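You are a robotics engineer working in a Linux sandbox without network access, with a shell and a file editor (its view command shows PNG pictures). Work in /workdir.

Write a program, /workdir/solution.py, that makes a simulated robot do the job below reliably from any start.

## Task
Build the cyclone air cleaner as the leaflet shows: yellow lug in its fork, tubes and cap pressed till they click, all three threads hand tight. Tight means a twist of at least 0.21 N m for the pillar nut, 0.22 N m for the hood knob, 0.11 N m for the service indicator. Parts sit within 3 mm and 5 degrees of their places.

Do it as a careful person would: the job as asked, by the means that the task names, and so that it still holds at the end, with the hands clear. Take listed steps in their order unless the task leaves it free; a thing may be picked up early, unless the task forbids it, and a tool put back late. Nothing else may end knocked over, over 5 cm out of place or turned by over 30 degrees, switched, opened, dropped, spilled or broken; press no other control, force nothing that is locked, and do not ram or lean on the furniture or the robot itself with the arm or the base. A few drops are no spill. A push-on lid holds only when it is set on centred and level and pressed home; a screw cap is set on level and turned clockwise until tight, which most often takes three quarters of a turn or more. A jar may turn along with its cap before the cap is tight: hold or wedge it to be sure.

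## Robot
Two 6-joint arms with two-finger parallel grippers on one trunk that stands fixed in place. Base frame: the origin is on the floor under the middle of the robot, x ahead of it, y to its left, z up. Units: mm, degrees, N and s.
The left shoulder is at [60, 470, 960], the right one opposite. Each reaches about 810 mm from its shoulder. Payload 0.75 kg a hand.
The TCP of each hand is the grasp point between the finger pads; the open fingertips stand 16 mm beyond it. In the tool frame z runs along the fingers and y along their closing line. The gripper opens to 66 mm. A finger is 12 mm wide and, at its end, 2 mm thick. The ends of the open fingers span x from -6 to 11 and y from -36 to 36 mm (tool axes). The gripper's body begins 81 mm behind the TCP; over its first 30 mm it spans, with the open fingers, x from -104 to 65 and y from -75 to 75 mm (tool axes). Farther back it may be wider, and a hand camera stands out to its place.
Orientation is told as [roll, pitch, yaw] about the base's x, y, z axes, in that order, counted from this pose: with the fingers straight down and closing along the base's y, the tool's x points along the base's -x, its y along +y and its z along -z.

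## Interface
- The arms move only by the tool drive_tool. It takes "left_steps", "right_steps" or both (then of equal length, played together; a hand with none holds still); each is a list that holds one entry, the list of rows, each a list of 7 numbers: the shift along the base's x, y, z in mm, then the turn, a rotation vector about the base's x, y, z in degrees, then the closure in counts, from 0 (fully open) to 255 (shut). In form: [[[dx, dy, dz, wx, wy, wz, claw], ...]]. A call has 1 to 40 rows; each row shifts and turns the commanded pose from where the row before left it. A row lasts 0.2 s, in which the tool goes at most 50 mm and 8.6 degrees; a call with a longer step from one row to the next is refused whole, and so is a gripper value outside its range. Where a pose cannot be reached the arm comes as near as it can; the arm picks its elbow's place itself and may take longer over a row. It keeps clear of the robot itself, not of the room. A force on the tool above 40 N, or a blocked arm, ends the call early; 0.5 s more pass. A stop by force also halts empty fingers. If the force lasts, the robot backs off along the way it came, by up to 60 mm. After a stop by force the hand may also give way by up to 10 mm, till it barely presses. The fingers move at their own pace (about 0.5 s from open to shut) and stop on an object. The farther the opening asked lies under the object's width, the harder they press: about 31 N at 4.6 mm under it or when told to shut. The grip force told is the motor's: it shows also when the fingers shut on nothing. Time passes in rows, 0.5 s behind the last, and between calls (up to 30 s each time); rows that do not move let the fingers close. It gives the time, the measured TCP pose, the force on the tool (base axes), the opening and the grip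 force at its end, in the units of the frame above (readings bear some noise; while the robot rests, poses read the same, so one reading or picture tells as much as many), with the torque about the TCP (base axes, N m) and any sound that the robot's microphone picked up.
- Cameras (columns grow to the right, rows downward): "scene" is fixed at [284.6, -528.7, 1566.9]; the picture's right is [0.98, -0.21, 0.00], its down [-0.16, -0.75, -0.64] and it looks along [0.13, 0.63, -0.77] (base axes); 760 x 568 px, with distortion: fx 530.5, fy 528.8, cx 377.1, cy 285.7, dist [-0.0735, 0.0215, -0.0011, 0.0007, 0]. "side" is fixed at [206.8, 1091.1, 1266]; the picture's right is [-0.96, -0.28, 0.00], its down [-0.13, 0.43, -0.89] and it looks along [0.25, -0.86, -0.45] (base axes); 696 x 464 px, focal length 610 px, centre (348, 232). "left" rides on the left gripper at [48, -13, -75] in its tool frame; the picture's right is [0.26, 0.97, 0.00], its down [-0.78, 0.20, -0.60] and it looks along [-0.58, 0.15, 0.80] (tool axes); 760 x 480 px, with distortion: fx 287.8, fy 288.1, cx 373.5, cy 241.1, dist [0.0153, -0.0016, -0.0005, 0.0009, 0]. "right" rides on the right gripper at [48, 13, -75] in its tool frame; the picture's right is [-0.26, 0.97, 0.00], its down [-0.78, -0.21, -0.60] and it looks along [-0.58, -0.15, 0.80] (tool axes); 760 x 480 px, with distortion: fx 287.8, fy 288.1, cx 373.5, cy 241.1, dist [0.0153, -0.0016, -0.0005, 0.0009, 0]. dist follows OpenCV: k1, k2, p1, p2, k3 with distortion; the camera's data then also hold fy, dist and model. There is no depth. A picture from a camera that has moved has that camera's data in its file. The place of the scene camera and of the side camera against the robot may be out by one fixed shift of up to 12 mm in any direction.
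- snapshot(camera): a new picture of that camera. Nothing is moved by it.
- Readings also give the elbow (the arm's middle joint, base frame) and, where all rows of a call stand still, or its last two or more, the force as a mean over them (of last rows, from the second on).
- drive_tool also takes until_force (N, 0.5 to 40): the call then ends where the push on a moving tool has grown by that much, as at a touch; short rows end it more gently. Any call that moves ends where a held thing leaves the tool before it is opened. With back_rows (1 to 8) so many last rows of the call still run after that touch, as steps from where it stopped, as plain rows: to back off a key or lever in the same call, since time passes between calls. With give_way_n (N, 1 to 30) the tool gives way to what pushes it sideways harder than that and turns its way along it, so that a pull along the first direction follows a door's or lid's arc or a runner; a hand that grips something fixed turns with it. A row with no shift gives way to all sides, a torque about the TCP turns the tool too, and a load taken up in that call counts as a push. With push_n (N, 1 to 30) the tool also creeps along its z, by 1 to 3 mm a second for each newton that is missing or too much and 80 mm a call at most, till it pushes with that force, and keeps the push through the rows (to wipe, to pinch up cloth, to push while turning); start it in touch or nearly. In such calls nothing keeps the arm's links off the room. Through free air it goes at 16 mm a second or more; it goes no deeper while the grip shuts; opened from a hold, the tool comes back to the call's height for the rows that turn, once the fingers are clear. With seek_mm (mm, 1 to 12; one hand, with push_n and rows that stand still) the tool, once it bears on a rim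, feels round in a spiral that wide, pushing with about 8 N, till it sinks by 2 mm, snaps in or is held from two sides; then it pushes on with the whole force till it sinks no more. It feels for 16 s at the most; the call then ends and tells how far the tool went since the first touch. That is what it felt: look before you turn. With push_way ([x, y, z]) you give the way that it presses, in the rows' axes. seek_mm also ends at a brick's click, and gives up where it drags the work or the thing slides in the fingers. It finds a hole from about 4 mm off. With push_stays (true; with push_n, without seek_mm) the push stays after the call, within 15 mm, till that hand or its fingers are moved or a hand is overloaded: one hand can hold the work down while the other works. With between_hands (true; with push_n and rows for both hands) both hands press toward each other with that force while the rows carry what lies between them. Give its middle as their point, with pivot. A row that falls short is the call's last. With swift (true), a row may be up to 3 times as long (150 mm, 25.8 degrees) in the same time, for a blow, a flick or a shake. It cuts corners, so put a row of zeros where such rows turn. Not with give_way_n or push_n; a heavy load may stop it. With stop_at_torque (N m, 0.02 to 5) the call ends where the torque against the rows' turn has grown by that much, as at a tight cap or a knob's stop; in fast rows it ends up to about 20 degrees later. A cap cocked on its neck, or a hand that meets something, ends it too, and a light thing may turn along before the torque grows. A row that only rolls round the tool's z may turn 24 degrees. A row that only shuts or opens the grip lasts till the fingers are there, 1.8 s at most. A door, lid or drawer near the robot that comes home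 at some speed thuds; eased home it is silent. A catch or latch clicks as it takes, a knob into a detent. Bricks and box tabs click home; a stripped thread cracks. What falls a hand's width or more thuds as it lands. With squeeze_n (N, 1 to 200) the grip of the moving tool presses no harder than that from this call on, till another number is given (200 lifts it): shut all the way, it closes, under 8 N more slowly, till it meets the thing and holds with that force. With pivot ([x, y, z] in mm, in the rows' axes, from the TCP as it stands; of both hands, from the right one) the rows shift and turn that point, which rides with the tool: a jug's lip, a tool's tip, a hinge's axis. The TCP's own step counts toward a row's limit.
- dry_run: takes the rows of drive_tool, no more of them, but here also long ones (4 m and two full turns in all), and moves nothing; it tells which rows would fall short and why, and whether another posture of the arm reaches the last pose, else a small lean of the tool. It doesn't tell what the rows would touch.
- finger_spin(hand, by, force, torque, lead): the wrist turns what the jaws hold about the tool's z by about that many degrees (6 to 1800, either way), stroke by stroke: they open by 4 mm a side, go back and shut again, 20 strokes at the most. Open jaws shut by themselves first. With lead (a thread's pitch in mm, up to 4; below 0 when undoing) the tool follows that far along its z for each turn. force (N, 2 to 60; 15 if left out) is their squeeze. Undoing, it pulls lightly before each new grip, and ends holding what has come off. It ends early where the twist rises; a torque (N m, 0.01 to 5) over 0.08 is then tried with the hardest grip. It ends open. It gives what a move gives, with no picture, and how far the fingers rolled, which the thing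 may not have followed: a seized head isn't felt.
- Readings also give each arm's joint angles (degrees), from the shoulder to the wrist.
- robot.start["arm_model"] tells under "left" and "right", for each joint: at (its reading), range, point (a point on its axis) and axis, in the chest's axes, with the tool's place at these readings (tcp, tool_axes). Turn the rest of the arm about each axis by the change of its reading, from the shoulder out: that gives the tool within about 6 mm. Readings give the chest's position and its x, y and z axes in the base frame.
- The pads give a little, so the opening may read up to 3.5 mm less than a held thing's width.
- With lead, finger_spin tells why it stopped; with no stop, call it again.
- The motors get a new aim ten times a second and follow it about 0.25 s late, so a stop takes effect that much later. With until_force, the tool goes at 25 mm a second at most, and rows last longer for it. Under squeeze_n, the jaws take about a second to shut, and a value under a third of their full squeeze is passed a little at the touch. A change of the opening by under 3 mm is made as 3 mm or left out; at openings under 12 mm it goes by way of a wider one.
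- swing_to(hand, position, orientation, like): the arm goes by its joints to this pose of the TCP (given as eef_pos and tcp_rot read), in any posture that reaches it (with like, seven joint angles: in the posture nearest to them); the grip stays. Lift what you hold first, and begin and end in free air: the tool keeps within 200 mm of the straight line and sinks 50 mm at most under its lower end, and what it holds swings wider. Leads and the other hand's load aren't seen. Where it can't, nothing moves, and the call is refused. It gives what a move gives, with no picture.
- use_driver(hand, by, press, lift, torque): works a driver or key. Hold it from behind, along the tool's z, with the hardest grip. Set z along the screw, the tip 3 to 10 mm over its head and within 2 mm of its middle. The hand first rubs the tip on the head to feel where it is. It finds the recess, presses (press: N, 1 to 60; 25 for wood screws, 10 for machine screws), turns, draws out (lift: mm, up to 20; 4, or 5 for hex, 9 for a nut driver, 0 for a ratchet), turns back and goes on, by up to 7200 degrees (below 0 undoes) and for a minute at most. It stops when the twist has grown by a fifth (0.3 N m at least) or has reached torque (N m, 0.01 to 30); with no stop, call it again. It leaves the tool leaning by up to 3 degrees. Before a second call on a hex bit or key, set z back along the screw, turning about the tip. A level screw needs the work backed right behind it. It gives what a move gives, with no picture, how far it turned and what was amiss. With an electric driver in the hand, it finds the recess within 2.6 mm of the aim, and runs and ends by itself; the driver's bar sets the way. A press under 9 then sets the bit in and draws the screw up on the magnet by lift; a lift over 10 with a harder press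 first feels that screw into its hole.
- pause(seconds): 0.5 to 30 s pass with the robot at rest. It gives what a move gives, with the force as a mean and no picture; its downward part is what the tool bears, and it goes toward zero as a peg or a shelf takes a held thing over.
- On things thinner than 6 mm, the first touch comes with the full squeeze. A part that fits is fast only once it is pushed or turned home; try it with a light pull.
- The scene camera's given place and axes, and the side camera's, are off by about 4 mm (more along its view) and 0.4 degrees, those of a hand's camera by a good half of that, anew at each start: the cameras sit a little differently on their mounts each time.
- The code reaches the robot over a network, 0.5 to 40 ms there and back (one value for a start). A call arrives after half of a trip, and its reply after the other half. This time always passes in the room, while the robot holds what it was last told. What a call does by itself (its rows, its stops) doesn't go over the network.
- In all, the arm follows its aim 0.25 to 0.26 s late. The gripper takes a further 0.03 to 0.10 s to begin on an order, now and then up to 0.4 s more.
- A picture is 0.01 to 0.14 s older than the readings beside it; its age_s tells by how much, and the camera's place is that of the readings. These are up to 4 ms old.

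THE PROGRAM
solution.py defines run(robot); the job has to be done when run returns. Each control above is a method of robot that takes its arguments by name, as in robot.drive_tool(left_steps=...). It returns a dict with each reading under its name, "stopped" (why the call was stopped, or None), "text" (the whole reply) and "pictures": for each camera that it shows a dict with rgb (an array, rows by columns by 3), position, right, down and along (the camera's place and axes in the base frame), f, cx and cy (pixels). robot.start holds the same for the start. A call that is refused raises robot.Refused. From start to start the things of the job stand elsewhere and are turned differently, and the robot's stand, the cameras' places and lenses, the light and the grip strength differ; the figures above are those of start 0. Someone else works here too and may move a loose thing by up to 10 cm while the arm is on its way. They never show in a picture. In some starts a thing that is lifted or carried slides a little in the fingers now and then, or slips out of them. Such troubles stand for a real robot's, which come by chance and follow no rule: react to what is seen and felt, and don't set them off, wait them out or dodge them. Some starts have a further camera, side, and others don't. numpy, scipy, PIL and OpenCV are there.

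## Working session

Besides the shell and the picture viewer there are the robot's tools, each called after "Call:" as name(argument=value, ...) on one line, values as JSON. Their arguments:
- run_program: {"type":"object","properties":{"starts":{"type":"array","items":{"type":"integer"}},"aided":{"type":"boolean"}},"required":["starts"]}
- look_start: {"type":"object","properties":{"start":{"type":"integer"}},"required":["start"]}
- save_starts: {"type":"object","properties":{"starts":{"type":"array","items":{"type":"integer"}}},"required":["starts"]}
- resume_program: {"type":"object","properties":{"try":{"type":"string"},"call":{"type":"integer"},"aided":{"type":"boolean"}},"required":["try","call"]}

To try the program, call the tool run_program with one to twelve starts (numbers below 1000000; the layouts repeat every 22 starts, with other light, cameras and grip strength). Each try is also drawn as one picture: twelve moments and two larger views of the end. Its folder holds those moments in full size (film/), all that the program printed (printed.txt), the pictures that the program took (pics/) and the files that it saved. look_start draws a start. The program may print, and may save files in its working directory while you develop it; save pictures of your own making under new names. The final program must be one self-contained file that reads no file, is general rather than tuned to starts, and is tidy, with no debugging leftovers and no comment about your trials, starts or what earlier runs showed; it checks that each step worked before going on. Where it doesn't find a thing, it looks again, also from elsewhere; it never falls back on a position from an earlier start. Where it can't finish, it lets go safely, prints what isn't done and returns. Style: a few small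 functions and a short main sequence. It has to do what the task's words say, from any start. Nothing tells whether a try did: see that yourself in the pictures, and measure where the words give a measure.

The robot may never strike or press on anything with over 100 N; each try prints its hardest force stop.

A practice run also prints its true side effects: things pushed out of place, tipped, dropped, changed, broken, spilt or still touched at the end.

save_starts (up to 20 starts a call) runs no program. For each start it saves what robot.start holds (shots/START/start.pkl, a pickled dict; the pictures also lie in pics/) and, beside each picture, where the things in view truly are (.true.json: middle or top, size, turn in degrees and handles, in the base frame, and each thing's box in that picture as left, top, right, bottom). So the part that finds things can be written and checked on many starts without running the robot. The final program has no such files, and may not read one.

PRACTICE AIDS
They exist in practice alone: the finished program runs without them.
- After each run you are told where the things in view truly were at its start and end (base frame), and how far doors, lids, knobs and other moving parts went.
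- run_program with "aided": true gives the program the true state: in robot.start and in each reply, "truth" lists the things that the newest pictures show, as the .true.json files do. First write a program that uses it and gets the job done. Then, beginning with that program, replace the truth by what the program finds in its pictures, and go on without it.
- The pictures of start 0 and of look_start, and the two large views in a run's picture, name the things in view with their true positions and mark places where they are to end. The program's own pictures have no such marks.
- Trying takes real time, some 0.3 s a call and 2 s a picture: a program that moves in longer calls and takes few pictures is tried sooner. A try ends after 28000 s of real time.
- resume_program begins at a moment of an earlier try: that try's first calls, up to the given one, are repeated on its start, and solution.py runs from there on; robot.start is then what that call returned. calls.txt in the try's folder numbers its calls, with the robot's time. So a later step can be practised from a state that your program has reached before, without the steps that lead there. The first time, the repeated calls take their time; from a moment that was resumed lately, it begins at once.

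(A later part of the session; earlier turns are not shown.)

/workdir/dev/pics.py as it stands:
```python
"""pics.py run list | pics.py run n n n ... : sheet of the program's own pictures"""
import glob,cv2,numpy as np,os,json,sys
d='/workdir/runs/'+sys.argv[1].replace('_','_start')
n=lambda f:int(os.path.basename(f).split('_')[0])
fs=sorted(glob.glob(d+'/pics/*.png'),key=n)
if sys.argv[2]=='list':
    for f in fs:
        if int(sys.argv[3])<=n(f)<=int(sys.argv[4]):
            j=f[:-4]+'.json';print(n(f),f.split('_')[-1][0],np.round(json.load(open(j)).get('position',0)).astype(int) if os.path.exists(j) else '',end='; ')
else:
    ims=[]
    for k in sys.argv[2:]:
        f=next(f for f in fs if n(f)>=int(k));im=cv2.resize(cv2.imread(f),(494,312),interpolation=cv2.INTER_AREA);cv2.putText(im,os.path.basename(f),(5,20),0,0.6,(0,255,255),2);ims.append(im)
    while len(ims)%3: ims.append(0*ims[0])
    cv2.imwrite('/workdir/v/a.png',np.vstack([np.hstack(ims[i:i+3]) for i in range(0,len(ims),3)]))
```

Call:
run_program(starts=[146,147,148,149,150,151,152,153,154,155,156,157])

```text
start 146: the program ran to its end; ended at 2056 s after 1660 calls; force stops 1, the hardest at 40 N; side effects: none; picture: runs/059_start146/film.png
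truly, at the start (base frame, mm): cleaner canister middle [435.0, 191.0, 794.0], turned -87.0 degrees; safety element middle [634.0, 119.0, 769.0], turned 54.0 degrees; main element middle [367.0, 515.0, 782.0], turned 18.0 degrees; sealing washer middle [388.0, -190.0, 760.0], turned -110.0 degrees; cyclone head middle [653.0, 384.0, 786.0], turned 102.0 degrees; rain hood middle [562.0, -204.0, 758.0], turned -88.0 degrees; pillar nut middle [598.0, -77.0, 751.0], turned -168.0 degrees; hood knob middle [485.0, -379.0, 751.0], turned -132.0 degrees; service indicator middle [283.0, -253.0, 759.0], turned 179.0 degrees; transit cap middle [380.0, -425.0, 747.0], turned 17.0 degrees; swirl tube middle [558.0, -344.0, 752.0], turned 113.0 degrees; swirl tube middle [459.0, -152.0, 752.0], turned -3.0 degrees; swirl tube middle [258.0, -102.0, 752.0], turned -145.0 degrees; swirl tube middle [273.0, -22.0, 752.0], turned 125.0 degrees; swirl tube middle [266.0, 62.0, 753.0], turned -7.0 degrees; swirl tube middle [279.0, -304.0, 753.0], turned 144.0 degrees
truly, at the end (base frame, mm): cleaner canister middle [430.0, 198.0, 794.0], turned -87.0 degrees; safety element middle [433.0, 198.0, 777.0], turned 133.0 degrees; main element middle [433.0, 199.0, 790.0], turned -28.0 degrees; sealing washer middle [433.0, 198.0, 834.0], turned -118.0 degrees; cyclone head middle [428.0, 197.0, 864.0], turned -88.0 degrees; rain hood middle [433.0, 197.0, 914.0], turned 17.0 degrees; pillar nut middle [433.0, 198.0, 890.0], turned -94.0 degrees; hood knob middle [433.0, 198.0, 943.0], turned 54.0 degrees; service indicator middle [427.0, 311.0, 799.0], turned 13.0 degrees; transit cap middle [439.0, 88.0, 798.0], turned -20.0 degrees; swirl tube middle [392.0, 219.0, 877.0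], turned -175.0 degrees; swirl tube middle [394.0, 172.0, 877.0], turned 155.0 degrees; swirl tube middle [473.0, 222.0, 877.0], turned 165.0 degrees; swirl tube middle [435.0, 150.0, 877.0], turned -97.0 degrees; swirl tube middle [475.0, 175.0, 877.0], turned 17.0 degrees; swirl tube middle [431.0, 244.0, 877.0], turned 73.0 degrees
Trouble: the nut slipped out of the fingers.
Trouble: the tube does not go in.
The air cleaner is built.

start 147: the program ran to its end; ended at 1783 s after 1473 calls; force stops 0; side effects: none; picture: runs/059_start147/film.png
truly, at the start (base frame, mm): cleaner canister middle [566.0, 105.0, 794.0], turned 172.0 degrees; safety element middle [423.0, 552.0, 769.0], turned 156.0 degrees; main element middle [387.0, 434.0, 782.0], turned -100.0 degrees; sealing washer middle [427.0, -249.0, 760.0], turned -105.0 degrees; cyclone head middle [581.0, 369.0, 786.0], turned 149.0 degrees; rain hood middle [587.0, -94.0, 758.0], turned -93.0 degrees; pillar nut middle [666.0, -241.0, 751.0], turned -138.0 degrees; hood knob middle [430.0, -350.0, 751.0], turned 148.0 degrees; service indicator middle [322.0, -100.0, 754.0], turned 173.0 degrees; transit cap middle [524.0, -361.0, 747.0], turned 141.0 degrees; swirl tube middle [331.0, 105.0, 752.0], turned -78.0 degrees; swirl tube middle [385.0, -92.0, 773.0], turned -90.0 degrees; swirl tube middle [608.0, -326.0, 752.0], turned -136.0 degrees; swirl tube middle [417.0, 244.0, 752.0], turned -50.0 degrees; swirl tube middle [318.0, -289.0, 752.0], turned -70.0 degrees; swirl tube middle [329.0, 34.0, 753.0], turned 31.0 degrees
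truly, at the end (base frame, mm): cleaner canister middle [398.0, 176.0, 794.0], turned 170.0 degrees; safety element middle [398.0, 173.0, 777.0], turned 105.0 degrees; main element middle [398.0, 173.0, 790.0], turned -135.0 degrees; sealing washer middle [398.0, 173.0, 834.0], turned 75.0 degrees; cyclone head middle [399.0, 178.0, 864.0], turned 170.0 degrees; rain hood middle [398.0, 173.0, 914.0], turned -100.0 degrees; pillar nut middle [397.0, 173.0, 890.0], turned -52.0 degrees; hood knob middle [397.0, 173.0, 943.0], turned -155.0 degrees; service indicator middle [509.0, 153.0, 799.0], turned 179.0 degrees; transit cap middle [289.0, 193.0, 798.0], turned -128.0 degrees; swirl tube middle [414.0, 129.0, 877.0], turned -98.0 degrees; swirl tube middle [444.0, 164.0, 877.0], turned 169.0 degrees; swirl tube middle [382.0, 217.0, 877.0], turned 121.0 degrees; swirl tube middle [368.0, 137.0, 877.0], turned -118.0 degrees; swirl tube middle [352.0, 181.0, 877.0], turned 2.0 degrees; swirl tube middle [428.0, 209.0, 877.0], turned 84.0 degrees
Trouble: the indicator is not under the hand.
Trouble: the indicator is not in its place.
The air cleaner is built.

start 148: the program ran to its end; ended at 1627 s after 1329 calls; force stops 0; side effects: none; picture: runs/059_start148/film.png
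truly, at the start (base frame, mm): cleaner canister middle [621.0, 259.0, 794.0], turned 73.0 degrees; safety element middle [456.0, 319.0, 769.0], turned -27.0 degrees; main element middle [383.0, 678.0, 782.0], turned 115.0 degrees; sealing washer middle [426.0, -150.0, 760.0], turned -89.0 degrees; cyclone head middle [679.0, 624.0, 786.0], turned 21.0 degrees; rain hood middle [593.0, -18.0, 758.0], turned 173.0 degrees; pillar nut middle [625.0, -166.0, 751.0], turned -82.0 degrees; hood knob middle [366.0, -183.0, 769.0], turned 147.0 degrees; service indicator middle [475.0, -242.0, 754.0], turned 71.0 degrees; transit cap middle [550.0, -155.0, 747.0], turned -90.0 degrees; swirl tube middle [418.0, 171.0, 752.0], turned -92.0 degrees; swirl tube middle [335.0, 112.0, 752.0], turned 25.0 degrees; swirl tube middle [570.0, -212.0, 752.0], turned -155.0 degrees; swirl tube middle [396.0, 246.0, 752.0], turned 89.0 degrees; swirl tube middle [363.0, 321.0, 752.0], turned -137.0 degrees; swirl tube middle [622.0, -224.0, 752.0], turned -108.0 degrees
truly, at the end (base frame, mm): cleaner canister middle [527.0, 312.0, 794.0], turned 70.0 degrees; safety element middle [524.0, 314.0, 777.0], turned -26.0 degrees; main element middle [524.0, 314.0, 790.0], turned 63.0 degrees; sealing washer middle [524.0, 313.0, 834.0], turned -152.0 degrees; cyclone head middle [530.0, 311.0, 864.0], turned 70.0 degrees; rain hood middle [525.0, 313.0, 914.0], turned -74.0 degrees; pillar nut middle [524.0, 313.0, 890.0], turned 74.0 degrees; hood knob middle [524.0, 313.0, 943.0], turned -176.0 degrees; service indicator middle [486.0, 207.0, 799.0], turned -131.0 degrees; transit cap middle [561.0, 417.0, 798.0], turned -152.0 degrees; swirl tube middle [509.0, 269.0, 877.0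], turned -122.0 degrees; swirl tube middle [571.0, 321.0, 877.0], turned 94.0 degrees; swirl tube middle [479.0, 305.0, 877.0], turned -139.0 degrees; swirl tube middle [555.0, 277.0, 877.0], turned -89.0 degrees; swirl tube middle [541.0, 357.0, 877.0], turned 103.0 degrees; swirl tube middle [495.0, 349.0, 877.0], turned -73.0 degrees
Trouble: the main element slipped out of the fingers.
Trouble: the head slipped out of the fingers.
The air cleaner is built.

start 149: the program ran to its end; ended at 1801 s after 1448 calls; force stops 0; side effects: none; picture: runs/059_start149/film.png
truly, at the start (base frame, mm): cleaner canister middle [532.0, 265.0, 794.0], turned -89.0 degrees; safety element middle [363.0, 316.0, 769.0], turned 3.0 degrees; main element middle [336.0, 607.0, 782.0], turned -118.0 degrees; sealing washer middle [333.0, -150.0, 768.0], turned -90.0 degrees; cyclone head middle [605.0, 543.0, 786.0], turned -169.0 degrees; rain hood middle [560.0, -47.0, 758.0], turned -90.0 degrees; pillar nut middle [281.0, -101.0, 751.0], turned 156.0 degrees; hood knob middle [385.0, -317.0, 766.0], turned 95.0 degrees; service indicator middle [479.0, -305.0, 754.0], turned -124.0 degrees; transit cap middle [367.0, -320.0, 747.0], turned 138.0 degrees; swirl tube middle [355.0, 224.0, 752.0], turned -109.0 degrees; swirl tube middle [532.0, -211.0, 752.0], turned -120.0 degrees; swirl tube middle [452.0, -204.0, 752.0], turned 8.0 degrees; swirl tube middle [301.0, 58.0, 752.0], turned 79.0 degrees; swirl tube middle [655.0, 119.0, 752.0], turned -119.0 degrees; swirl tube middle [286.0, -265.0, 752.0], turned 149.0 degrees
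truly, at the end (base frame, mm): cleaner canister middle [469.0, 326.0, 794.0], turned -91.0 degrees; safety element middle [471.0, 326.0, 777.0], turned -7.0 degrees; main element middle [472.0, 327.0, 790.0], turned -168.0 degrees; sealing washer middle [471.0, 325.0, 834.0], turned 3.0 degrees; cyclone head middle [467.0, 326.0, 864.0], turned -91.0 degrees; rain hood middle [472.0, 326.0, 914.0], turned 21.0 degrees; pillar nut middle [472.0, 326.0, 890.0], turned 83.0 degrees; hood knob middle [472.0, 326.0, 943.0], turned 110.0 degrees; service indicator middle [473.0, 439.0, 799.0], turned 92.0 degrees; transit cap middle [470.0, 216.0, 798.0], turned 67.0 degrees; swirl tube middle [512.0, 302.0, 877.0], turned -69.0 degrees; swirl tube middle [432.0, 350.0, 877.0], turned 144.0 degrees; swirl tube middle [431.0, 303.0, 877.0], turned -128.0 degrees; swirl tube middle [513.0, 349.0, 877.0], turned 83.0 degrees; swirl tube middle [471.0, 279.0, 877.0], turned -89.0 degrees; swirl tube middle [473.0, 373.0, 877.0], turned 111.0 degrees
Trouble: the tube does not go in.
The air cleaner is built.

start 150: the program ran to its end; ended at 1786 s after 1491 calls; force stops 0; side effects: none; picture: runs/059_start150/film.png
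truly, at the start (base frame, mm): cleaner canister middle [604.0, 131.0, 794.0], turned 76.0 degrees; safety element middle [386.0, 254.0, 769.0], turned 74.0 degrees; main element middle [431.0, 470.0, 782.0], turned 94.0 degrees; sealing washer middle [434.0, -307.0, 760.0], turned -92.0 degrees; cyclone head middle [603.0, 413.0, 786.0], turned -101.0 degrees; rain hood middle [612.0, -177.0, 758.0], turned -88.0 degrees; pillar nut middle [559.0, -368.0, 751.0], turned -170.0 degrees; hood knob middle [623.0, -309.0, 751.0], turned 138.0 degrees; service indicator middle [367.0, -44.0, 754.0], turned 75.0 degrees; transit cap middle [577.0, -306.0, 747.0], turned 11.0 degrees; swirl tube middle [349.0, 70.0, 752.0], turned -159.0 degrees; swirl tube middle [392.0, -386.0, 752.0], turned -152.0 degrees; swirl tube middle [368.0, 142.0, 752.0], turned 56.0 degrees; swirl tube middle [422.0, 108.0, 752.0], turned 102.0 degrees; swirl tube middle [330.0, -239.0, 753.0], turned 168.0 degrees; swirl tube middle [456.0, -389.0, 753.0], turned 3.0 degrees
truly, at the end (base frame, mm): cleaner canister middle [475.0, 197.0, 794.0], turned 66.0 degrees; safety element middle [472.0, 198.0, 777.0], turned 70.0 degrees; main element middle [472.0, 197.0, 790.0], turned 63.0 degrees; sealing washer middle [471.0, 198.0, 834.0], turned -136.0 degrees; cyclone head middle [478.0, 196.0, 864.0], turned 65.0 degrees; rain hood middle [473.0, 198.0, 914.0], turned -104.0 degrees; pillar nut middle [472.0, 198.0, 890.0], turned -9.0 degrees; hood knob middle [472.0, 198.0, 943.0], turned 7.0 degrees; service indicator middle [426.0, 95.0, 799.0], turned -167.0 degrees; transit cap middle [517.0, 299.0, 798.0], turned 33.0 degrees; swirl tube middle [520.0, 203.0, 877.0], turned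 88.0 degrees; swirl tube middle [426.0, 194.0, 877.0], turned -153.0 degrees; swirl tube middle [453.0, 156.0, 877.0], turned -112.0 degrees; swirl tube middle [500.0, 160.0, 877.0], turned -103.0 degrees; swirl tube middle [493.0, 241.0, 877.0], turned 53.0 degrees; swirl tube middle [446.0, 237.0, 877.0], turned 142.0 degrees
Trouble: the hood slipped out of the fingers.
The air cleaner is built.

start 151: the program ran to its end; ended at 1633 s after 1364 calls; force stops 0; side effects: none; picture: runs/059_start151/film.png
truly, at the start (base frame, mm): cleaner canister middle [541.0, 172.0, 794.0], turned 1.0 degrees; safety element middle [383.0, 315.0, 769.0], turned 134.0 degrees; main element middle [510.0, 559.0, 782.0], turned -169.0 degrees; sealing washer middle [383.0, -250.0, 768.0], turned -98.0 degrees; cyclone head middle [550.0, 395.0, 786.0], turned -81.0 degrees; rain hood middle [615.0, -165.0, 758.0], turned -90.0 degrees; pillar nut middle [476.0, -361.0, 760.0], turned -71.0 degrees; hood knob middle [517.0, -32.0, 751.0], turned 77.0 degrees; service indicator middle [422.0, -398.0, 754.0], turned -54.0 degrees; transit cap middle [565.0, -295.0, 747.0], turned 11.0 degrees; swirl tube middle [411.0, 14.0, 752.0], turned -67.0 degrees; swirl tube middle [328.0, 178.0, 752.0], turned 41.0 degrees; swirl tube middle [561.0, -387.0, 752.0], turned -145.0 degrees; swirl tube middle [615.0, -369.0, 752.0], turned 94.0 degrees; swirl tube middle [614.0, -38.0, 753.0], turned 154.0 degrees; swirl tube middle [502.0, -88.0, 752.0], turned -5.0 degrees
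truly, at the end (base frame, mm): cleaner canister middle [451.0, 200.0, 794.0], turned -1.0 degrees; safety element middle [450.0, 203.0, 777.0], turned 136.0 degrees; main element middle [451.0, 202.0, 790.0], turned 149.0 degrees; sealing washer middle [451.0, 202.0, 834.0], turned -61.0 degrees; cyclone head middle [451.0, 197.0, 864.0], turned -2.0 degrees; rain hood middle [451.0, 202.0, 914.0], turned 120.0 degrees; pillar nut middle [451.0, 203.0, 890.0], turned -17.0 degrees; hood knob middle [451.0, 203.0, 943.0], turned -120.0 degrees; service indicator middle [338.0, 205.0, 799.0], turned -95.0 degrees; transit cap middle [561.0, 200.0, 798.0], turned 46.0 degrees; swirl tube middle [499.0, 200.0, 877.0], turned 80.0 degrees; swirl tube middle [473.0, 160.0, 877.0], turned -100.0 degrees; swirl tube middle [405.0, 204.0, 877.0], turned -148.0 degrees; swirl tube middle [430.0, 244.0, 877.0], turned 132.0 degrees; swirl tube middle [477.0, 242.0, 877.0], turned 46.0 degrees; swirl tube middle [426.0, 162.0, 877.0], turned -65.0 degrees
The air cleaner is built.

start 152: the program ran to its end; ended at 1741 s after 1378 calls; force stops 0; side effects: none; picture: runs/059_start152/film.png
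truly, at the start (base frame, mm): cleaner canister middle [528.0, 198.0, 794.0], turned -91.0 degrees; safety element middle [421.0, 389.0, 769.0], turned -99.0 degrees; main element middle [345.0, 563.0, 782.0], turned 130.0 degrees; sealing washer middle [333.0, -150.0, 768.0], turned -90.0 degrees; cyclone head middle [533.0, 568.0, 786.0], turned -151.0 degrees; rain hood middle [565.0, -65.0, 758.0], turned -90.0 degrees; pillar nut middle [348.0, 82.0, 751.0], turned -20.0 degrees; hood knob middle [276.0, 23.0, 751.0], turned 136.0 degrees; service indicator middle [267.0, -175.0, 754.0], turned 92.0 degrees; transit cap middle [481.0, -262.0, 747.0], turned 177.0 degrees; swirl tube middle [369.0, -273.0, 752.0], turned 81.0 degrees; swirl tube middle [450.0, 17.0, 752.0], turned 180.0 degrees; swirl tube middle [399.0, -153.0, 773.0], turned -116.0 degrees; swirl tube middle [582.0, -199.0, 752.0], turned 30.0 degrees; swirl tube middle [455.0, -62.0, 752.0], turned -14.0 degrees; swirl tube middle [314.0, 214.0, 753.0], turned 131.0 degrees
truly, at the end (base frame, mm): cleaner canister middle [515.0, 333.0, 794.0], turned -99.0 degrees; safety element middle [518.0, 333.0, 777.0], turned -108.0 degrees; main element middle [519.0, 333.0, 790.0], turned 96.0 degrees; sealing washer middle [519.0, 333.0, 834.0], turned -113.0 degrees; cyclone head middle [514.0, 334.0, 864.0], turned -99.0 degrees; rain hood middle [519.0, 332.0, 914.0], turned 20.0 degrees; pillar nut middle [518.0, 333.0, 890.0], turned -99.0 degrees; hood knob middle [518.0, 333.0, 943.0], turned -133.0 degrees; service indicator middle [535.0, 445.0, 799.0], turned 62.0 degrees; transit cap middle [502.0, 224.0, 798.0], turned 78.0 degrees; swirl tube middle [475.0, 316.0, 877.0],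 turned -123.0 degrees; swirl tube middle [526.0, 379.0, 877.0], turned 117.0 degrees; swirl tube middle [563.0, 350.0, 877.0], turned -156.0 degrees; swirl tube middle [482.0, 362.0, 877.0], turned 157.0 degrees; swirl tube middle [512.0, 286.0, 877.0], turned -82.0 degrees; swirl tube middle [556.0, 303.0, 877.0], turned -131.0 degrees
Trouble: the washer has swung round in the fingers.
The air cleaner is built.

start 153: the program ran to its end; ended at 4178 s after 2177 calls; force stops 0; side effects: none; picture: runs/059_start153/film.png
truly, at the start (base frame, mm): cleaner canister middle [537.0, 200.0, 794.0], turned -90.0 degrees; safety element middle [406.0, 331.0, 769.0], turned -144.0 degrees; main element middle [395.0, 472.0, 782.0], turned -31.0 degrees; sealing washer middle [397.0, -183.0, 760.0], turned -120.0 degrees; cyclone head middle [573.0, 490.0, 786.0], turned 105.0 degrees; rain hood middle [604.0, -69.0, 758.0], turned -91.0 degrees; pillar nut middle [514.0, -283.0, 751.0], turned -8.0 degrees; hood knob middle [453.0, -186.0, 769.0], turned 9.0 degrees; service indicator middle [318.0, -37.0, 754.0], turned 101.0 degrees; transit cap middle [582.0, -204.0, 747.0], turned -74.0 degrees; swirl tube middle [333.0, 102.0, 752.0], turned 85.0 degrees; swirl tube middle [447.0, -301.0, 752.0], turned 93.0 degrees; swirl tube middle [331.0, -272.0, 752.0], turned -155.0 degrees; swirl tube middle [684.0, 96.0, 752.0], turned 113.0 degrees; swirl tube middle [320.0, 188.0, 752.0], turned -137.0 degrees; swirl tube middle [419.0, 146.0, 753.0], turned 170.0 degrees
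truly, at the end (base frame, mm): cleaner canister middle [482.0, 243.0, 794.0], turned -86.0 degrees; safety element middle [485.0, 243.0, 777.0], turned -149.0 degrees; main element middle [485.0, 243.0, 790.0], turned -47.0 degrees; sealing washer middle [485.0, 243.0, 834.0], turned 77.0 degrees; cyclone head middle [479.0, 243.0, 864.0], turned -86.0 degrees; rain hood middle [604.0, -69.0, 758.0], turned -91.0 degrees; pillar nut middle [485.0, 244.0, 890.0], turned -2.0 degrees; hood knob middle [453.0, -186.0, 769.0], turned 9.0 degrees; service indicator middle [478.0, 356.0, 799.0], turned 3.0 degrees; transit cap middle [492.0, 134.0, 798.0], turned -160.0 degrees; swirl tube middle [487.0, 197.0, 877.0], turned -104.0 degrees; swirl tube middle [447.0, -301.0, 752.0], turned 93.0 degrees; swirl tube middle [331.0, -272.0, 752.0], turned -155.0 degrees; swirl tube middle [694.0, 87.0, 752.0], turned 112.0 degrees; swirl tube middle [523.0, 270.0, 877.0], turned 93.0 degrees; swirl tube middle [526.0, 223.0, 877.0], turned 76.0 degrees
Trouble: the tube is held the wrong way up.
Trouble: the tube can't be picked up.
Trouble: the tube can't be picked up.
Trouble: the tube can't be picked up.
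Trouble: the tube can't be picked up.
Trouble: the tube can't be picked up.
Trouble: the tube can't be picked up.
Trouble: the tube can't be picked up.
Not done: tube, tube, tube, hood, knob.

start 154: the program ran to its end; ended at 1581 s after 1310 calls; force stops 0; side effects: none; picture: runs/059_start154/film.png
truly, at the start (base frame, mm): cleaner canister middle [602.0, 262.0, 794.0], turned 57.0 degrees; safety element middle [514.0, 507.0, 769.0], turned -169.0 degrees; main element middle [487.0, 630.0, 782.0], turned 91.0 degrees; sealing washer middle [394.0, -118.0, 765.0], turned -81.0 degrees; cyclone head middle [647.0, 532.0, 786.0], turned -97.0 degrees; rain hood middle [607.0, -1.0, 758.0], turned -87.0 degrees; pillar nut middle [621.0, -179.0, 751.0], turned -130.0 degrees; hood knob middle [505.0, -251.0, 751.0], turned 6.0 degrees; service indicator middle [330.0, -194.0, 754.0], turned 91.0 degrees; transit cap middle [397.0, -257.0, 747.0], turned 86.0 degrees; swirl tube middle [346.0, 214.0, 752.0], turned -68.0 degrees; swirl tube middle [409.0, 343.0, 752.0], turned -57.0 degrees; swirl tube middle [366.0, 115.0, 752.0], turned 45.0 degrees; swirl tube middle [346.0, 328.0, 752.0], turned -101.0 degrees; swirl tube middle [422.0, 236.0, 753.0], turned 178.0 degrees; swirl tube middle [394.0, 286.0, 753.0], turned 44.0 degrees
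truly, at the end (base frame, mm): cleaner canister middle [514.0, 279.0, 794.0], turned 51.0 degrees; safety element middle [512.0, 281.0, 777.0], turned 154.0 degrees; main element middle [512.0, 280.0, 790.0], turned 39.0 degrees; sealing washer middle [512.0, 281.0, 834.0], turned 102.0 degrees; cyclone head middle [516.0, 278.0, 864.0], turned 50.0 degrees; rain hood middle [513.0, 281.0, 914.0], turned 48.0 degrees; pillar nut middle [512.0, 281.0, 890.0], turned -46.0 degrees; hood knob middle [512.0, 281.0, 943.0], turned 120.0 degrees; service indicator middle [440.0, 194.0, 799.0], turned -98.0 degrees; transit cap middle [581.0, 366.0, 798.0], turned -103.0 degrees; swirl tube middle [497.0, 326.0, 877.0], turned 114.0 degrees; swirl tube middle [559.0, 273.0, 877.0], turned 92.0 degrees; swirl tube middle [482.0, 246.0, 877.0], turned -97.0 degrees; swirl tube middle [466.0, 290.0, 877.0], turned -157.0 degrees; swirl tube middle [543.0, 317.0, 877.0], turned 48.0 degrees; swirl tube middle [528.0, 237.0, 877.0], turned -138.0 degrees
The air cleaner is built.

start 155: the program ran to its end; ended at 1594 s after 1329 calls; force stops 0; side effects: none; picture: runs/059_start155/film.png
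truly, at the start (base frame, mm): cleaner canister middle [533.0, 202.0, 794.0], turned -91.0 degrees; safety element middle [373.0, 519.0, 769.0], turned -161.0 degrees; main element middle [372.0, 235.0, 782.0], turned 96.0 degrees; sealing washer middle [423.0, -190.0, 760.0], turned -67.0 degrees; cyclone head middle [639.0, 550.0, 786.0], turned -129.0 degrees; rain hood middle [615.0, -65.0, 758.0], turned -90.0 degrees; pillar nut middle [419.0, 118.0, 752.0], turned -92.0 degrees; hood knob middle [522.0, -271.0, 751.0], turned 170.0 degrees; service indicator middle [319.0, 38.0, 754.0], turned 4.0 degrees; transit cap middle [641.0, -218.0, 747.0], turned -35.0 degrees; swirl tube middle [322.0, -82.0, 752.0], turned -177.0 degrees; swirl tube middle [501.0, -37.0, 753.0], turned 158.0 degrees; swirl tube middle [320.0, -10.0, 752.0], turned -135.0 degrees; swirl tube middle [645.0, 92.0, 753.0], turned -59.0 degrees; swirl tube middle [432.0, -297.0, 753.0], turned 130.0 degrees; swirl tube middle [333.0, -274.0, 753.0], turned 75.0 degrees
truly, at the end (base frame, mm): cleaner canister middle [504.0, 335.0, 794.0], turned -92.0 degrees; safety element middle [506.0, 334.0, 777.0], turned 177.0 degrees; main element middle [508.0, 335.0, 790.0], turned 117.0 degrees; sealing washer middle [507.0, 335.0, 834.0], turned -80.0 degrees; cyclone head middle [502.0, 335.0, 864.0], turned -92.0 degrees; rain hood middle [508.0, 334.0, 914.0], turned 39.0 degrees; pillar nut middle [507.0, 334.0, 890.0], turned 100.0 degrees; hood knob middle [507.0, 334.0, 943.0], turned -115.0 degrees; service indicator middle [511.0, 447.0, 799.0], turned 89.0 degrees; transit cap middle [502.0, 225.0, 798.0], turned 43.0 degrees; swirl tube middle [549.0, 357.0, 877.0],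 turned 90.0 degrees; swirl tube middle [505.0, 288.0, 877.0], turned -90.0 degrees; swirl tube middle [547.0, 310.0, 877.0], turned -80.0 degrees; swirl tube middle [509.0, 382.0, 877.0], turned 110.0 degrees; swirl tube middle [468.0, 360.0, 877.0], turned 111.0 degrees; swirl tube middle [466.0, 313.0, 877.0], turned -176.0 degrees
The air cleaner is built.

start 156: the program ran to its end; ended at 1557 s after 1290 calls; force stops 0; side effects: none; picture: runs/059_start156/film.png
truly, at the start (base frame, mm): cleaner canister middle [577.0, 213.0, 794.0], turned 169.0 degrees; safety element middle [336.0, 285.0, 769.0], turned 165.0 degrees; main element middle [412.0, 495.0, 782.0], turned -103.0 degrees; sealing washer middle [383.0, -150.0, 768.0], turned -90.0 degrees; cyclone head middle [614.0, 479.0, 786.0], turned -64.0 degrees; rain hood middle [615.0, -65.0, 758.0], turned -90.0 degrees; pillar nut middle [331.0, -132.0, 750.0], turned -142.0 degrees; hood knob middle [505.0, -313.0, 758.0], turned -3.0 degrees; service indicator middle [382.0, -38.0, 773.0], turned -66.0 degrees; transit cap middle [536.0, -337.0, 747.0], turned -175.0 degrees; swirl tube middle [479.0, 63.0, 752.0], turned 59.0 degrees; swirl tube middle [326.0, -21.0, 752.0], turned 44.0 degrees; swirl tube middle [617.0, -187.0, 752.0], turned -119.0 degrees; swirl tube middle [591.0, 76.0, 752.0], turned -2.0 degrees; swirl tube middle [313.0, -245.0, 752.0], turned 138.0 degrees; swirl tube middle [382.0, 144.0, 753.0], turned 107.0 degrees
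truly, at the end (base frame, mm): cleaner canister middle [449.0, 289.0, 794.0], turned 176.0 degrees; safety element middle [449.0, 286.0, 777.0], turned 141.0 degrees; main element middle [450.0, 286.0, 790.0], turned -129.0 degrees; sealing washer middle [449.0, 287.0, 834.0], turned 84.0 degrees; cyclone head middle [450.0, 292.0, 864.0], turned 176.0 degrees; rain hood middle [449.0, 287.0, 914.0], turned 26.0 degrees; pillar nut middle [449.0, 286.0, 890.0], turned 79.0 degrees; hood knob middle [449.0, 286.0, 943.0], turned 87.0 degrees; service indicator middle [562.0, 279.0, 799.0], turned -32.0 degrees; transit cap middle [339.0, 293.0, 798.0], turned -70.0 degrees; swirl tube middle [471.0, 244.0, 877.0], turned -92.0 degrees; swirl tube middle [476.0, 326.0, 877.0], turned 99.0 degrees; swirl tube middle [403.0, 290.0, 877.0], turned -151.0 degrees; swirl tube middle [429.0, 329.0, 877.0], turned 140.0 degrees; swirl tube middle [497.0, 284.0, 877.0], turned 58.0 degrees
The air cleaner is built.

start 157: the program ran to its end; ended at 1576 s after 1326 calls; force stops 0; side effects: none; picture: runs/059_start157/film.png
truly, at the start (base frame, mm): cleaner canister middle [621.0, 195.0, 794.0], turned -88.0 degrees; safety element middle [453.0, 316.0, 769.0], turned -60.0 degrees; main element middle [441.0, 619.0, 782.0], turned 173.0 degrees; sealing washer middle [446.0, -90.0, 760.0], turned -74.0 degrees; cyclone head middle [636.0, 464.0, 786.0], turned 85.0 degrees; rain hood middle [665.0, -65.0, 758.0], turned -90.0 degrees; pillar nut middle [502.0, -293.0, 751.0], turned 2.0 degrees; hood knob middle [580.0, -301.0, 751.0], turned 72.0 degrees; service indicator middle [497.0, -153.0, 773.0], turned -13.0 degrees; transit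 cap middle [659.0, -220.0, 747.0], turned 31.0 degrees; swirl tube middle [374.0, 18.0, 752.0], turned -142.0 degrees; swirl tube middle [434.0, 189.0, 752.0], turned -104.0 degrees; swirl tube middle [422.0, 127.0, 752.0], turned 45.0 degrees; swirl tube middle [369.0, 86.0, 752.0], turned 67.0 degrees; swirl tube middle [582.0, -5.0, 752.0], turned -5.0 degrees; swirl tube middle [479.0, 134.0, 753.0], turned -114.0 degrees
truly, at the end (base frame, mm): cleaner canister middle [498.0, 247.0, 794.0], turned -82.0 degrees; safety element middle [501.0, 248.0, 777.0], turned -65.0 degrees; main element middle [501.0, 247.0, 790.0], turned 134.0 degrees; sealing washer middle [501.0, 248.0, 834.0], turned -14.0 degrees; cyclone head middle [496.0, 246.0, 864.0], turned -83.0 degrees; rain hood middle [501.0, 247.0, 914.0], turned 45.0 degrees; pillar nut middle [501.0, 247.0, 890.0], turned 117.0 degrees; hood knob middle [500.0, 247.0, 943.0], turned -113.0 degrees; service indicator middle [486.0, 360.0, 799.0], turned -160.0 degrees; transit cap middle [515.0, 138.0, 798.0], turned 17.0 degrees; swirl tube middle [464.0, 219.0, 877.0], turned -154.0 degrees; swirl tube middle [507.0, 201.0, 877.0], turned -101.0 degrees; swirl tube middle [495.0, 294.0, 877.0], turned 91.0 degrees; swirl tube middle [538.0, 276.0, 877.0], turned 91.0 degrees; swirl tube middle [458.0, 265.0, 877.0], turned -36.0 degrees; swirl tube middle [544.0, 229.0, 877.0], turned 91.0 degrees
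The air cleaner is built.
```

View /workdir/runs/059_start156/film.png

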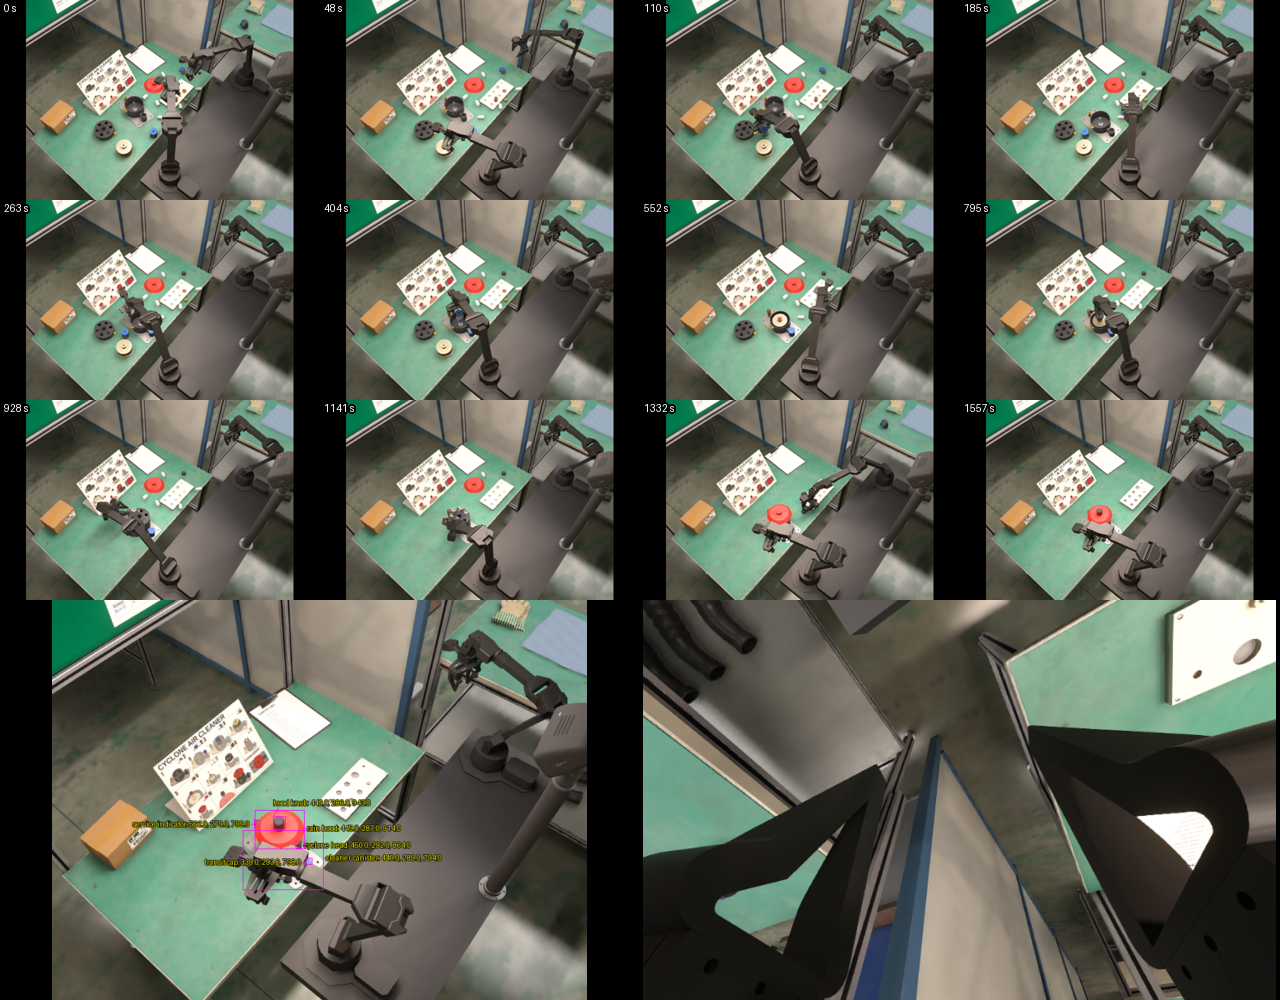

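View /workdir/runs/059_start153/film.png

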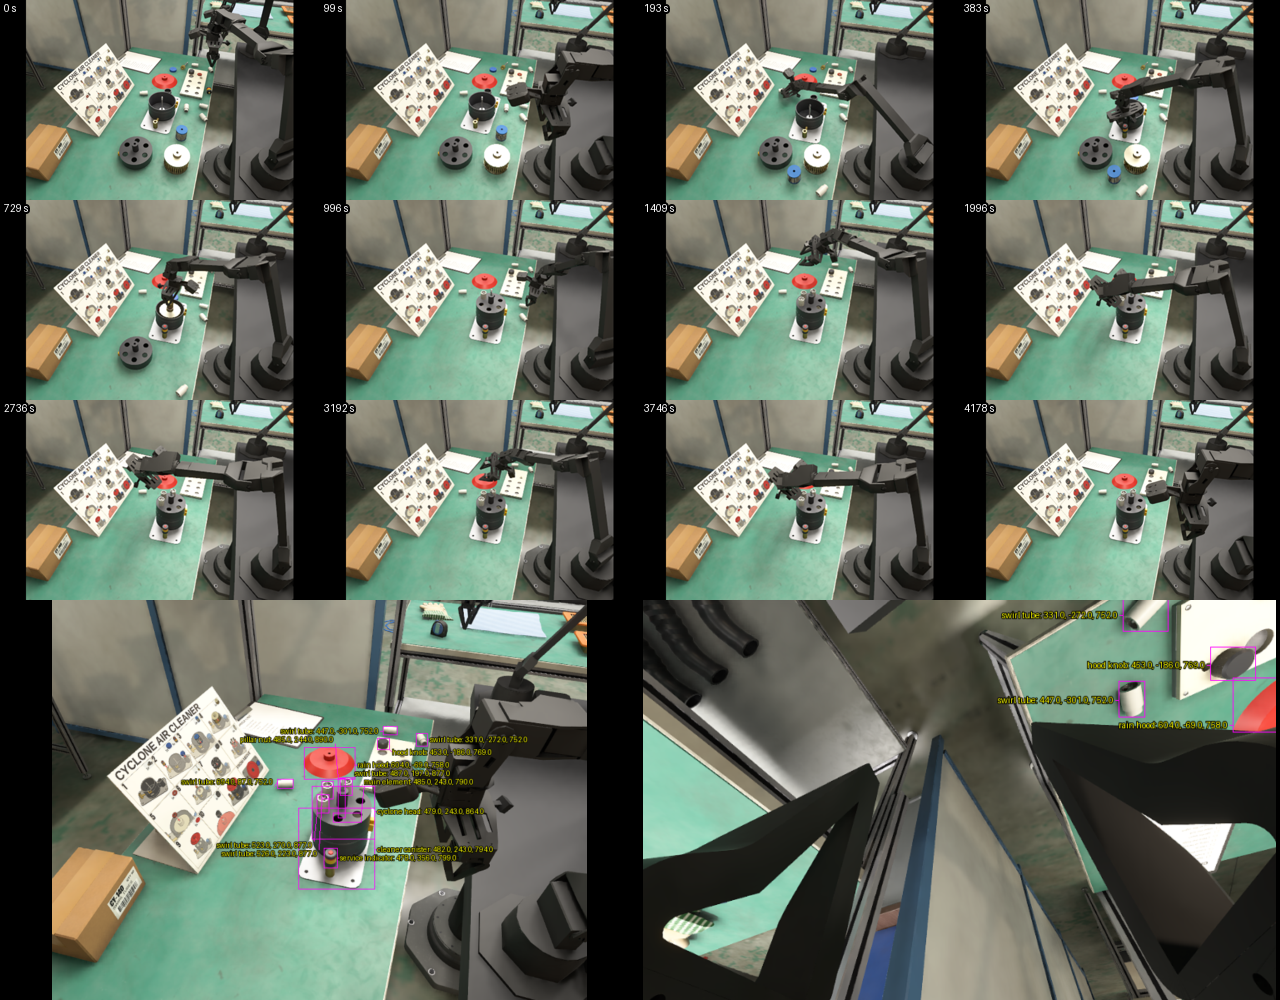

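```bash
cd /workdir/dev; cat replay.py t136.py; head -3 ../runs/059_start153/calls.txt | cut -c1-300; ls ../runs/059_start153
```

```text
"""calibrated views from the pictures of an untraced run"""
from off import *
import json,os
from lib import *
from PIL import Image
def replay(run):
    d='/workdir/runs/'+run.replace('_','_start'); num=lambda f:int(os.path.basename(f).split('_')[0])
    fs={num(f):f for f in glob.glob(d+'/pics/*.png') if num(f)>0}
    b=lib.Bench.__new__(lib.Bench);b.arms=b.left,b.right=OA('left'),OA('right');b.parts=[];b.fitted=[];b.reserved=[];b.steps=lib.STEPS
    def view(n,gap=66):
        f=fs[n]; j=json.load(open(f[:-4]+'.json')); a=b.right if 'right' in f else b.left
        cam=np.eye(4); R=np.c_[j['right'],j['down'],j['along']]; u,_,w=np.linalg.svd(R); cam[:3,:3]=u@w; cam[:3,3]=j['position']
        a.read=inverse(a.side,cam@inv(twist(MOUNTS[a.name])))[0]; a.gap=gap
        return View(a,dict(j,rgb=np.array(Image.open(f).convert('RGB'))))
    fn=f'/workdir/dev/cache/r{run}.pkl'
    if os.path.exists(fn):
        P,b.level,ch,b.skyline,b.area,E=pickle.load(open(fn,'rb')); b.parts=[Part(*p) for p in P]; b.chart=Chart.__new__(Chart); b.chart.__dict__.update(ch)
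        for a,e in zip(b.arms,E): a.error=e
    else:
        b.tour=lambda:[view(n) for n in sorted(fs)[:20]]; b.find_lug=lambda v:None; b.survey()
        pickle.dump(([(p.kind,p.pose,p.quality) for p in b.parts],b.level,{k:v for k,v in b.chart.__dict__.items() if k in('level','low','cells','bench')},b.skyline,b.area,[a.error for a in b.arms]),open(fn,'wb'))
    return b,view,sorted(fs)
def assemble(b,xy,yaw,count,views):
    c=b.part('canister'); c.pose=shift(*xy,c.pose[2,3])@turn('z',yaw); order_tubes(b)
    for st in b.steps[:count]:
        p=[p for p in b.loose() if p.kind==st.kind][0]; p.pose=shift(0,0,-(st.thread.length if st.thread else 0))@st.seat(b); b.fitted.append(p)
    b.follow(c,views,0.1); b.follow(c,views,0.1)
from replay import *
import time
b,view,ns=replay('053_136'); V=[view(n) for n in (1106,1111,1115,1120)]; T=[view(n) for n in ns if 1126<=n<=1184]
assemble(b,(491,343),134,12,[V[1],T[1],T[7]])
p=[p for p in b.loose() if p.kind=='tube'][0]; p.pose=placed('tube',(480,150,900)).pose
print([x.kind for x in b.loose()])
for g in (placed('tube',(531,266,767)),placed('tube',(531,266,767),0,180)):
    s=fit(g,best_views(V+T,g,b.others(p)),b.others(p),(20,20,6,1,1,30)); print(tell(s),stands_free(s,b.others(p),b.level),novelty(s,best_views(V+T,g,b.others(p)),b.others(p)))
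    q=Part('tube',s.pose); b.parts[b.parts.index(p)]=q; c=taking_costs(b,q); k=np.unravel_index(c.argmin(),c.shape); print('take',c.min(),hands(b,q)[k[0]][0].name,tilt(hands(b,q)[k[0]][1]@DOWN)); b.parts[b.parts.index(q)]=p
t=time.process_time(); print(tell(b.spot(p,V+T,CORNERS)),time.process_time()-t)
1 2.0 s swing_to
2 5.4 s swing_to
3 6.4 s pause
calls.txt
film
film.png
pics
printed.txt
solution.py
```

```bash
cd /workdir/dev; export OMP_NUM_THREADS=1 OPENBLAS_NUM_THREADS=1; python pics.py 059_156 list 1020 1130; echo; echo; python pics.py 059_153 list 930 1200; echo; awk '$1>=1040 && $1<=1120 {printf "%s:%s ", $1, substr($4,1,5)}' ../runs/059_start153/calls.txt
```

```text
1021 l [ 364  229 1046]; 1025 r [ 536 -143  856]; 1034 r [ 479 -135  871]; 1045 l [286 -58 830]; 1057 l [ 399  296 1031]; 1064 l [ 402  297 1001]; 1083 l [ 373  327 1077]; 1086 l [ 345  180 1035]; 1090 r [ 483 -158  909]; 1100 r [ 462 -125  874]; 1110 l [338  35 967]; 1121 l [ 396  301 1065]; 

933 l [ 506  320 1067]; 937 l [ 440  179 1040]; 941 l [524 161 992]; 946 l [449  32 941]; 950 l [597 280 969]; 956 l [422  97 903]; 960 l [ 537  142 1010]; 964 l [443  52 916]; 969 l [ 622  253 1067]; 973 l [590 366 947]; 979 l [ 538  144 1010]; 984 l [591 366 946]; 989 l [444  53 916]; 994 l [ 624  253 1068]; 998 l [ 539  144 1009]; 1002 l [464  26 941]; 1008 l [ 623  254 1068]; 1012 l [590 366 947]; 1017 l [ 538  143 1010]; 1022 l [590 366 948]; 1027 l [443  52 917]; 1032 l [ 622  253 1067]; 1037 l [ 539  144 1010]; 1041 l [465  26 941]; 1046 l [ 622  253 1066]; 1050 l [590 366 947]; 1055 l [ 538  144 1010]; 1060 l [590 367 948]; 1065 l [444  53 917]; 1070 l [ 622  253 1066]; 1075 l [ 539  144 1010]; 1079 l [465  26 942]; 1084 l [ 622  252 1066]; 1088 l [591 366 948]; 1093 l [ 538  144 1010]; 1098 l [590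 366 947]; 1103 l [444  53 916]; 1108 l [ 622  252 1066]; 1113 l [ 538  144 1011]; 1117 l [465  26 942]; 1122 l [ 622  252 1067]; 1126 l [590 366 947]; 1131 l [ 538  144 1011]; 1136 l [590 367 948]; 1141 l [443  53 917]; 1146 l [ 622  253 1065]; 1151 l [ 538  144 1009]; 1155 l [464  26 941]; 1160 l [ 623  253 1068]; 1164 l [590 366 948]; 1169 l [ 538  144 1009]; 1174 l [590 367 947]; 1179 l [443  52 917]; 1184 l [ 622  253 1067]; 1189 l [ 538  144 1010]; 1193 l [464  26 941]; 1198 l [ 622  253 1067]; 
1040:swing 1041:swing 1042:swing 1043:pause 1044:snaps 1045:swing 1046:swing 1047:pause 1048:snaps 1049:swing 1050:swing 1051:pause 1052:snaps 1053:swing 1054:swing 1055:swing 1056:pause 1057:snaps 1058:swing 1059:swing 1060:pause 1061:snaps 1062:swing 1063:swing 1064:swing 1065:pause 1066:snaps 1067:swing 1068:swing 1069:swing 1070:pause 1071:snaps 1072:swing 1073:swing 1074:swing 1075:pause 1076:snaps 1077:swing 1078:swing 1079:swing 1080:pause 1081:snaps 1082:swing 1083:swing 1084:pause 1085:snaps 1086:swing 1087:swing 1088:pause 1089:snaps 1090:swing 1091:swing 1092:swing 1093:pause 1094:snaps 1095:swing 1096:swing 1097:pause 1098:snaps 1099:swing 1100:swing 1101:swing 1102:pause 1103:snaps 1104:swing 1105:swing 1106:swing 1107:pause 1108:snaps 1109:swing 1110:swing 1111:swing 1112:pause 1113:snaps 1114:swing 1115:swing 1116:swing 1117:pause 1118:snaps 1119:swing 1120:swing 
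```

```bash
cd /workdir/dev; export OMP_NUM_THREADS=1 OPENBLAS_NUM_THREADS=1; python pics.py 059_153 list 60 930; python pics.py 059_156 1025 1045 1057 1064 1083 1086; cat ../runs/059_start153/printed.txt | head -3
```

```text
63 r [ 412 -166 1161]; 66 r [ 196 -214 1128]; 70 r [ 457 -381 1110]; 73 r [ 402    9 1030]; 78 l [359 337 935]; 91 l [421 542 914]; 101 l [407 142 902]; 114 l [346 570 883]; 125 l [466 201 956]; 139 l [ 434  188 1041]; 143 l [ 484  374 1012]; 147 l [555 130 826]; 162 l [657 598 909]; 170 l [587 116 829]; 182 r [ 531 -316  846]; 193 r [326  73 837]; 205 l [319 103 890]; 217 l [453 170 912]; 239 l [444 154 994]; 242 l [563 238 956]; 246 r [317 -93 892]; 257 r [371 -33 892]; 268 l [274 -57 828]; 280 l [499 344 946]; 290 l [492 334 998]; 293 l [384 439 954]; 299 l [524 335 912]; 320 l [521 333 898]; 341 l [522 334 896]; 362 l [522 333 897]; 379 l [427 356 986]; 382 l [568 288 973]; 385 l [421 542 930]; 395 l [ 440  251 1015]; 432 l [339 194 918]; 436 l [447 391 926]; 440 l [352 460 984]; 451 l [ 442  251 1048]; 488 l [320 187 959]; 492 l [440 412 955]; 496 r [ 416 -157  916]; 510 r [416  64 892]; 521 l [329  54 880]; 533 l [437 266 970]; 549 l [338 283 943]; 552 l [ 472  298 1016]; 557 r [ 491 -377  790]; 568 r [441  -2 913]; 579 l [439  45 913]; 590 l [470 198 984]; 606 l [ 504  300 1113]; 609 l [ 382  178 1099]; 615 l [521 208 966]; 636 l [519 208 950]; 656 l [518 208 949]; 677 l [518 208 948]; 698 l [518 208 946]; 718 l [518 209 946]; 739 l [517 208 944]; 759 l [ 425  257 1104]; 762 l [ 539  378 1070]; 765 l [ 582  442 1025]; 774 l [ 479  287 1131]; 812 l [478 287 976]; 818 l [ 392  352 1088]; 822 l [ 362  133 1080]; 827 l [380 627 890]; 837 l [572 304 956]; 855 l [ 514  275 1066]; 859 l [ 440  139 1031]; 863 l [246  95 866]; 874 l [ 437  145 1003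]; 893 l [ 436  212 1065]; 896 l [ 568  295 1036]; 901 l [297 157 895]; 913 l [536 357 915]; Trouble: the tube is held the wrong way up.
Trouble: the tube can't be picked up.
Trouble: the tube can't be picked up.
```

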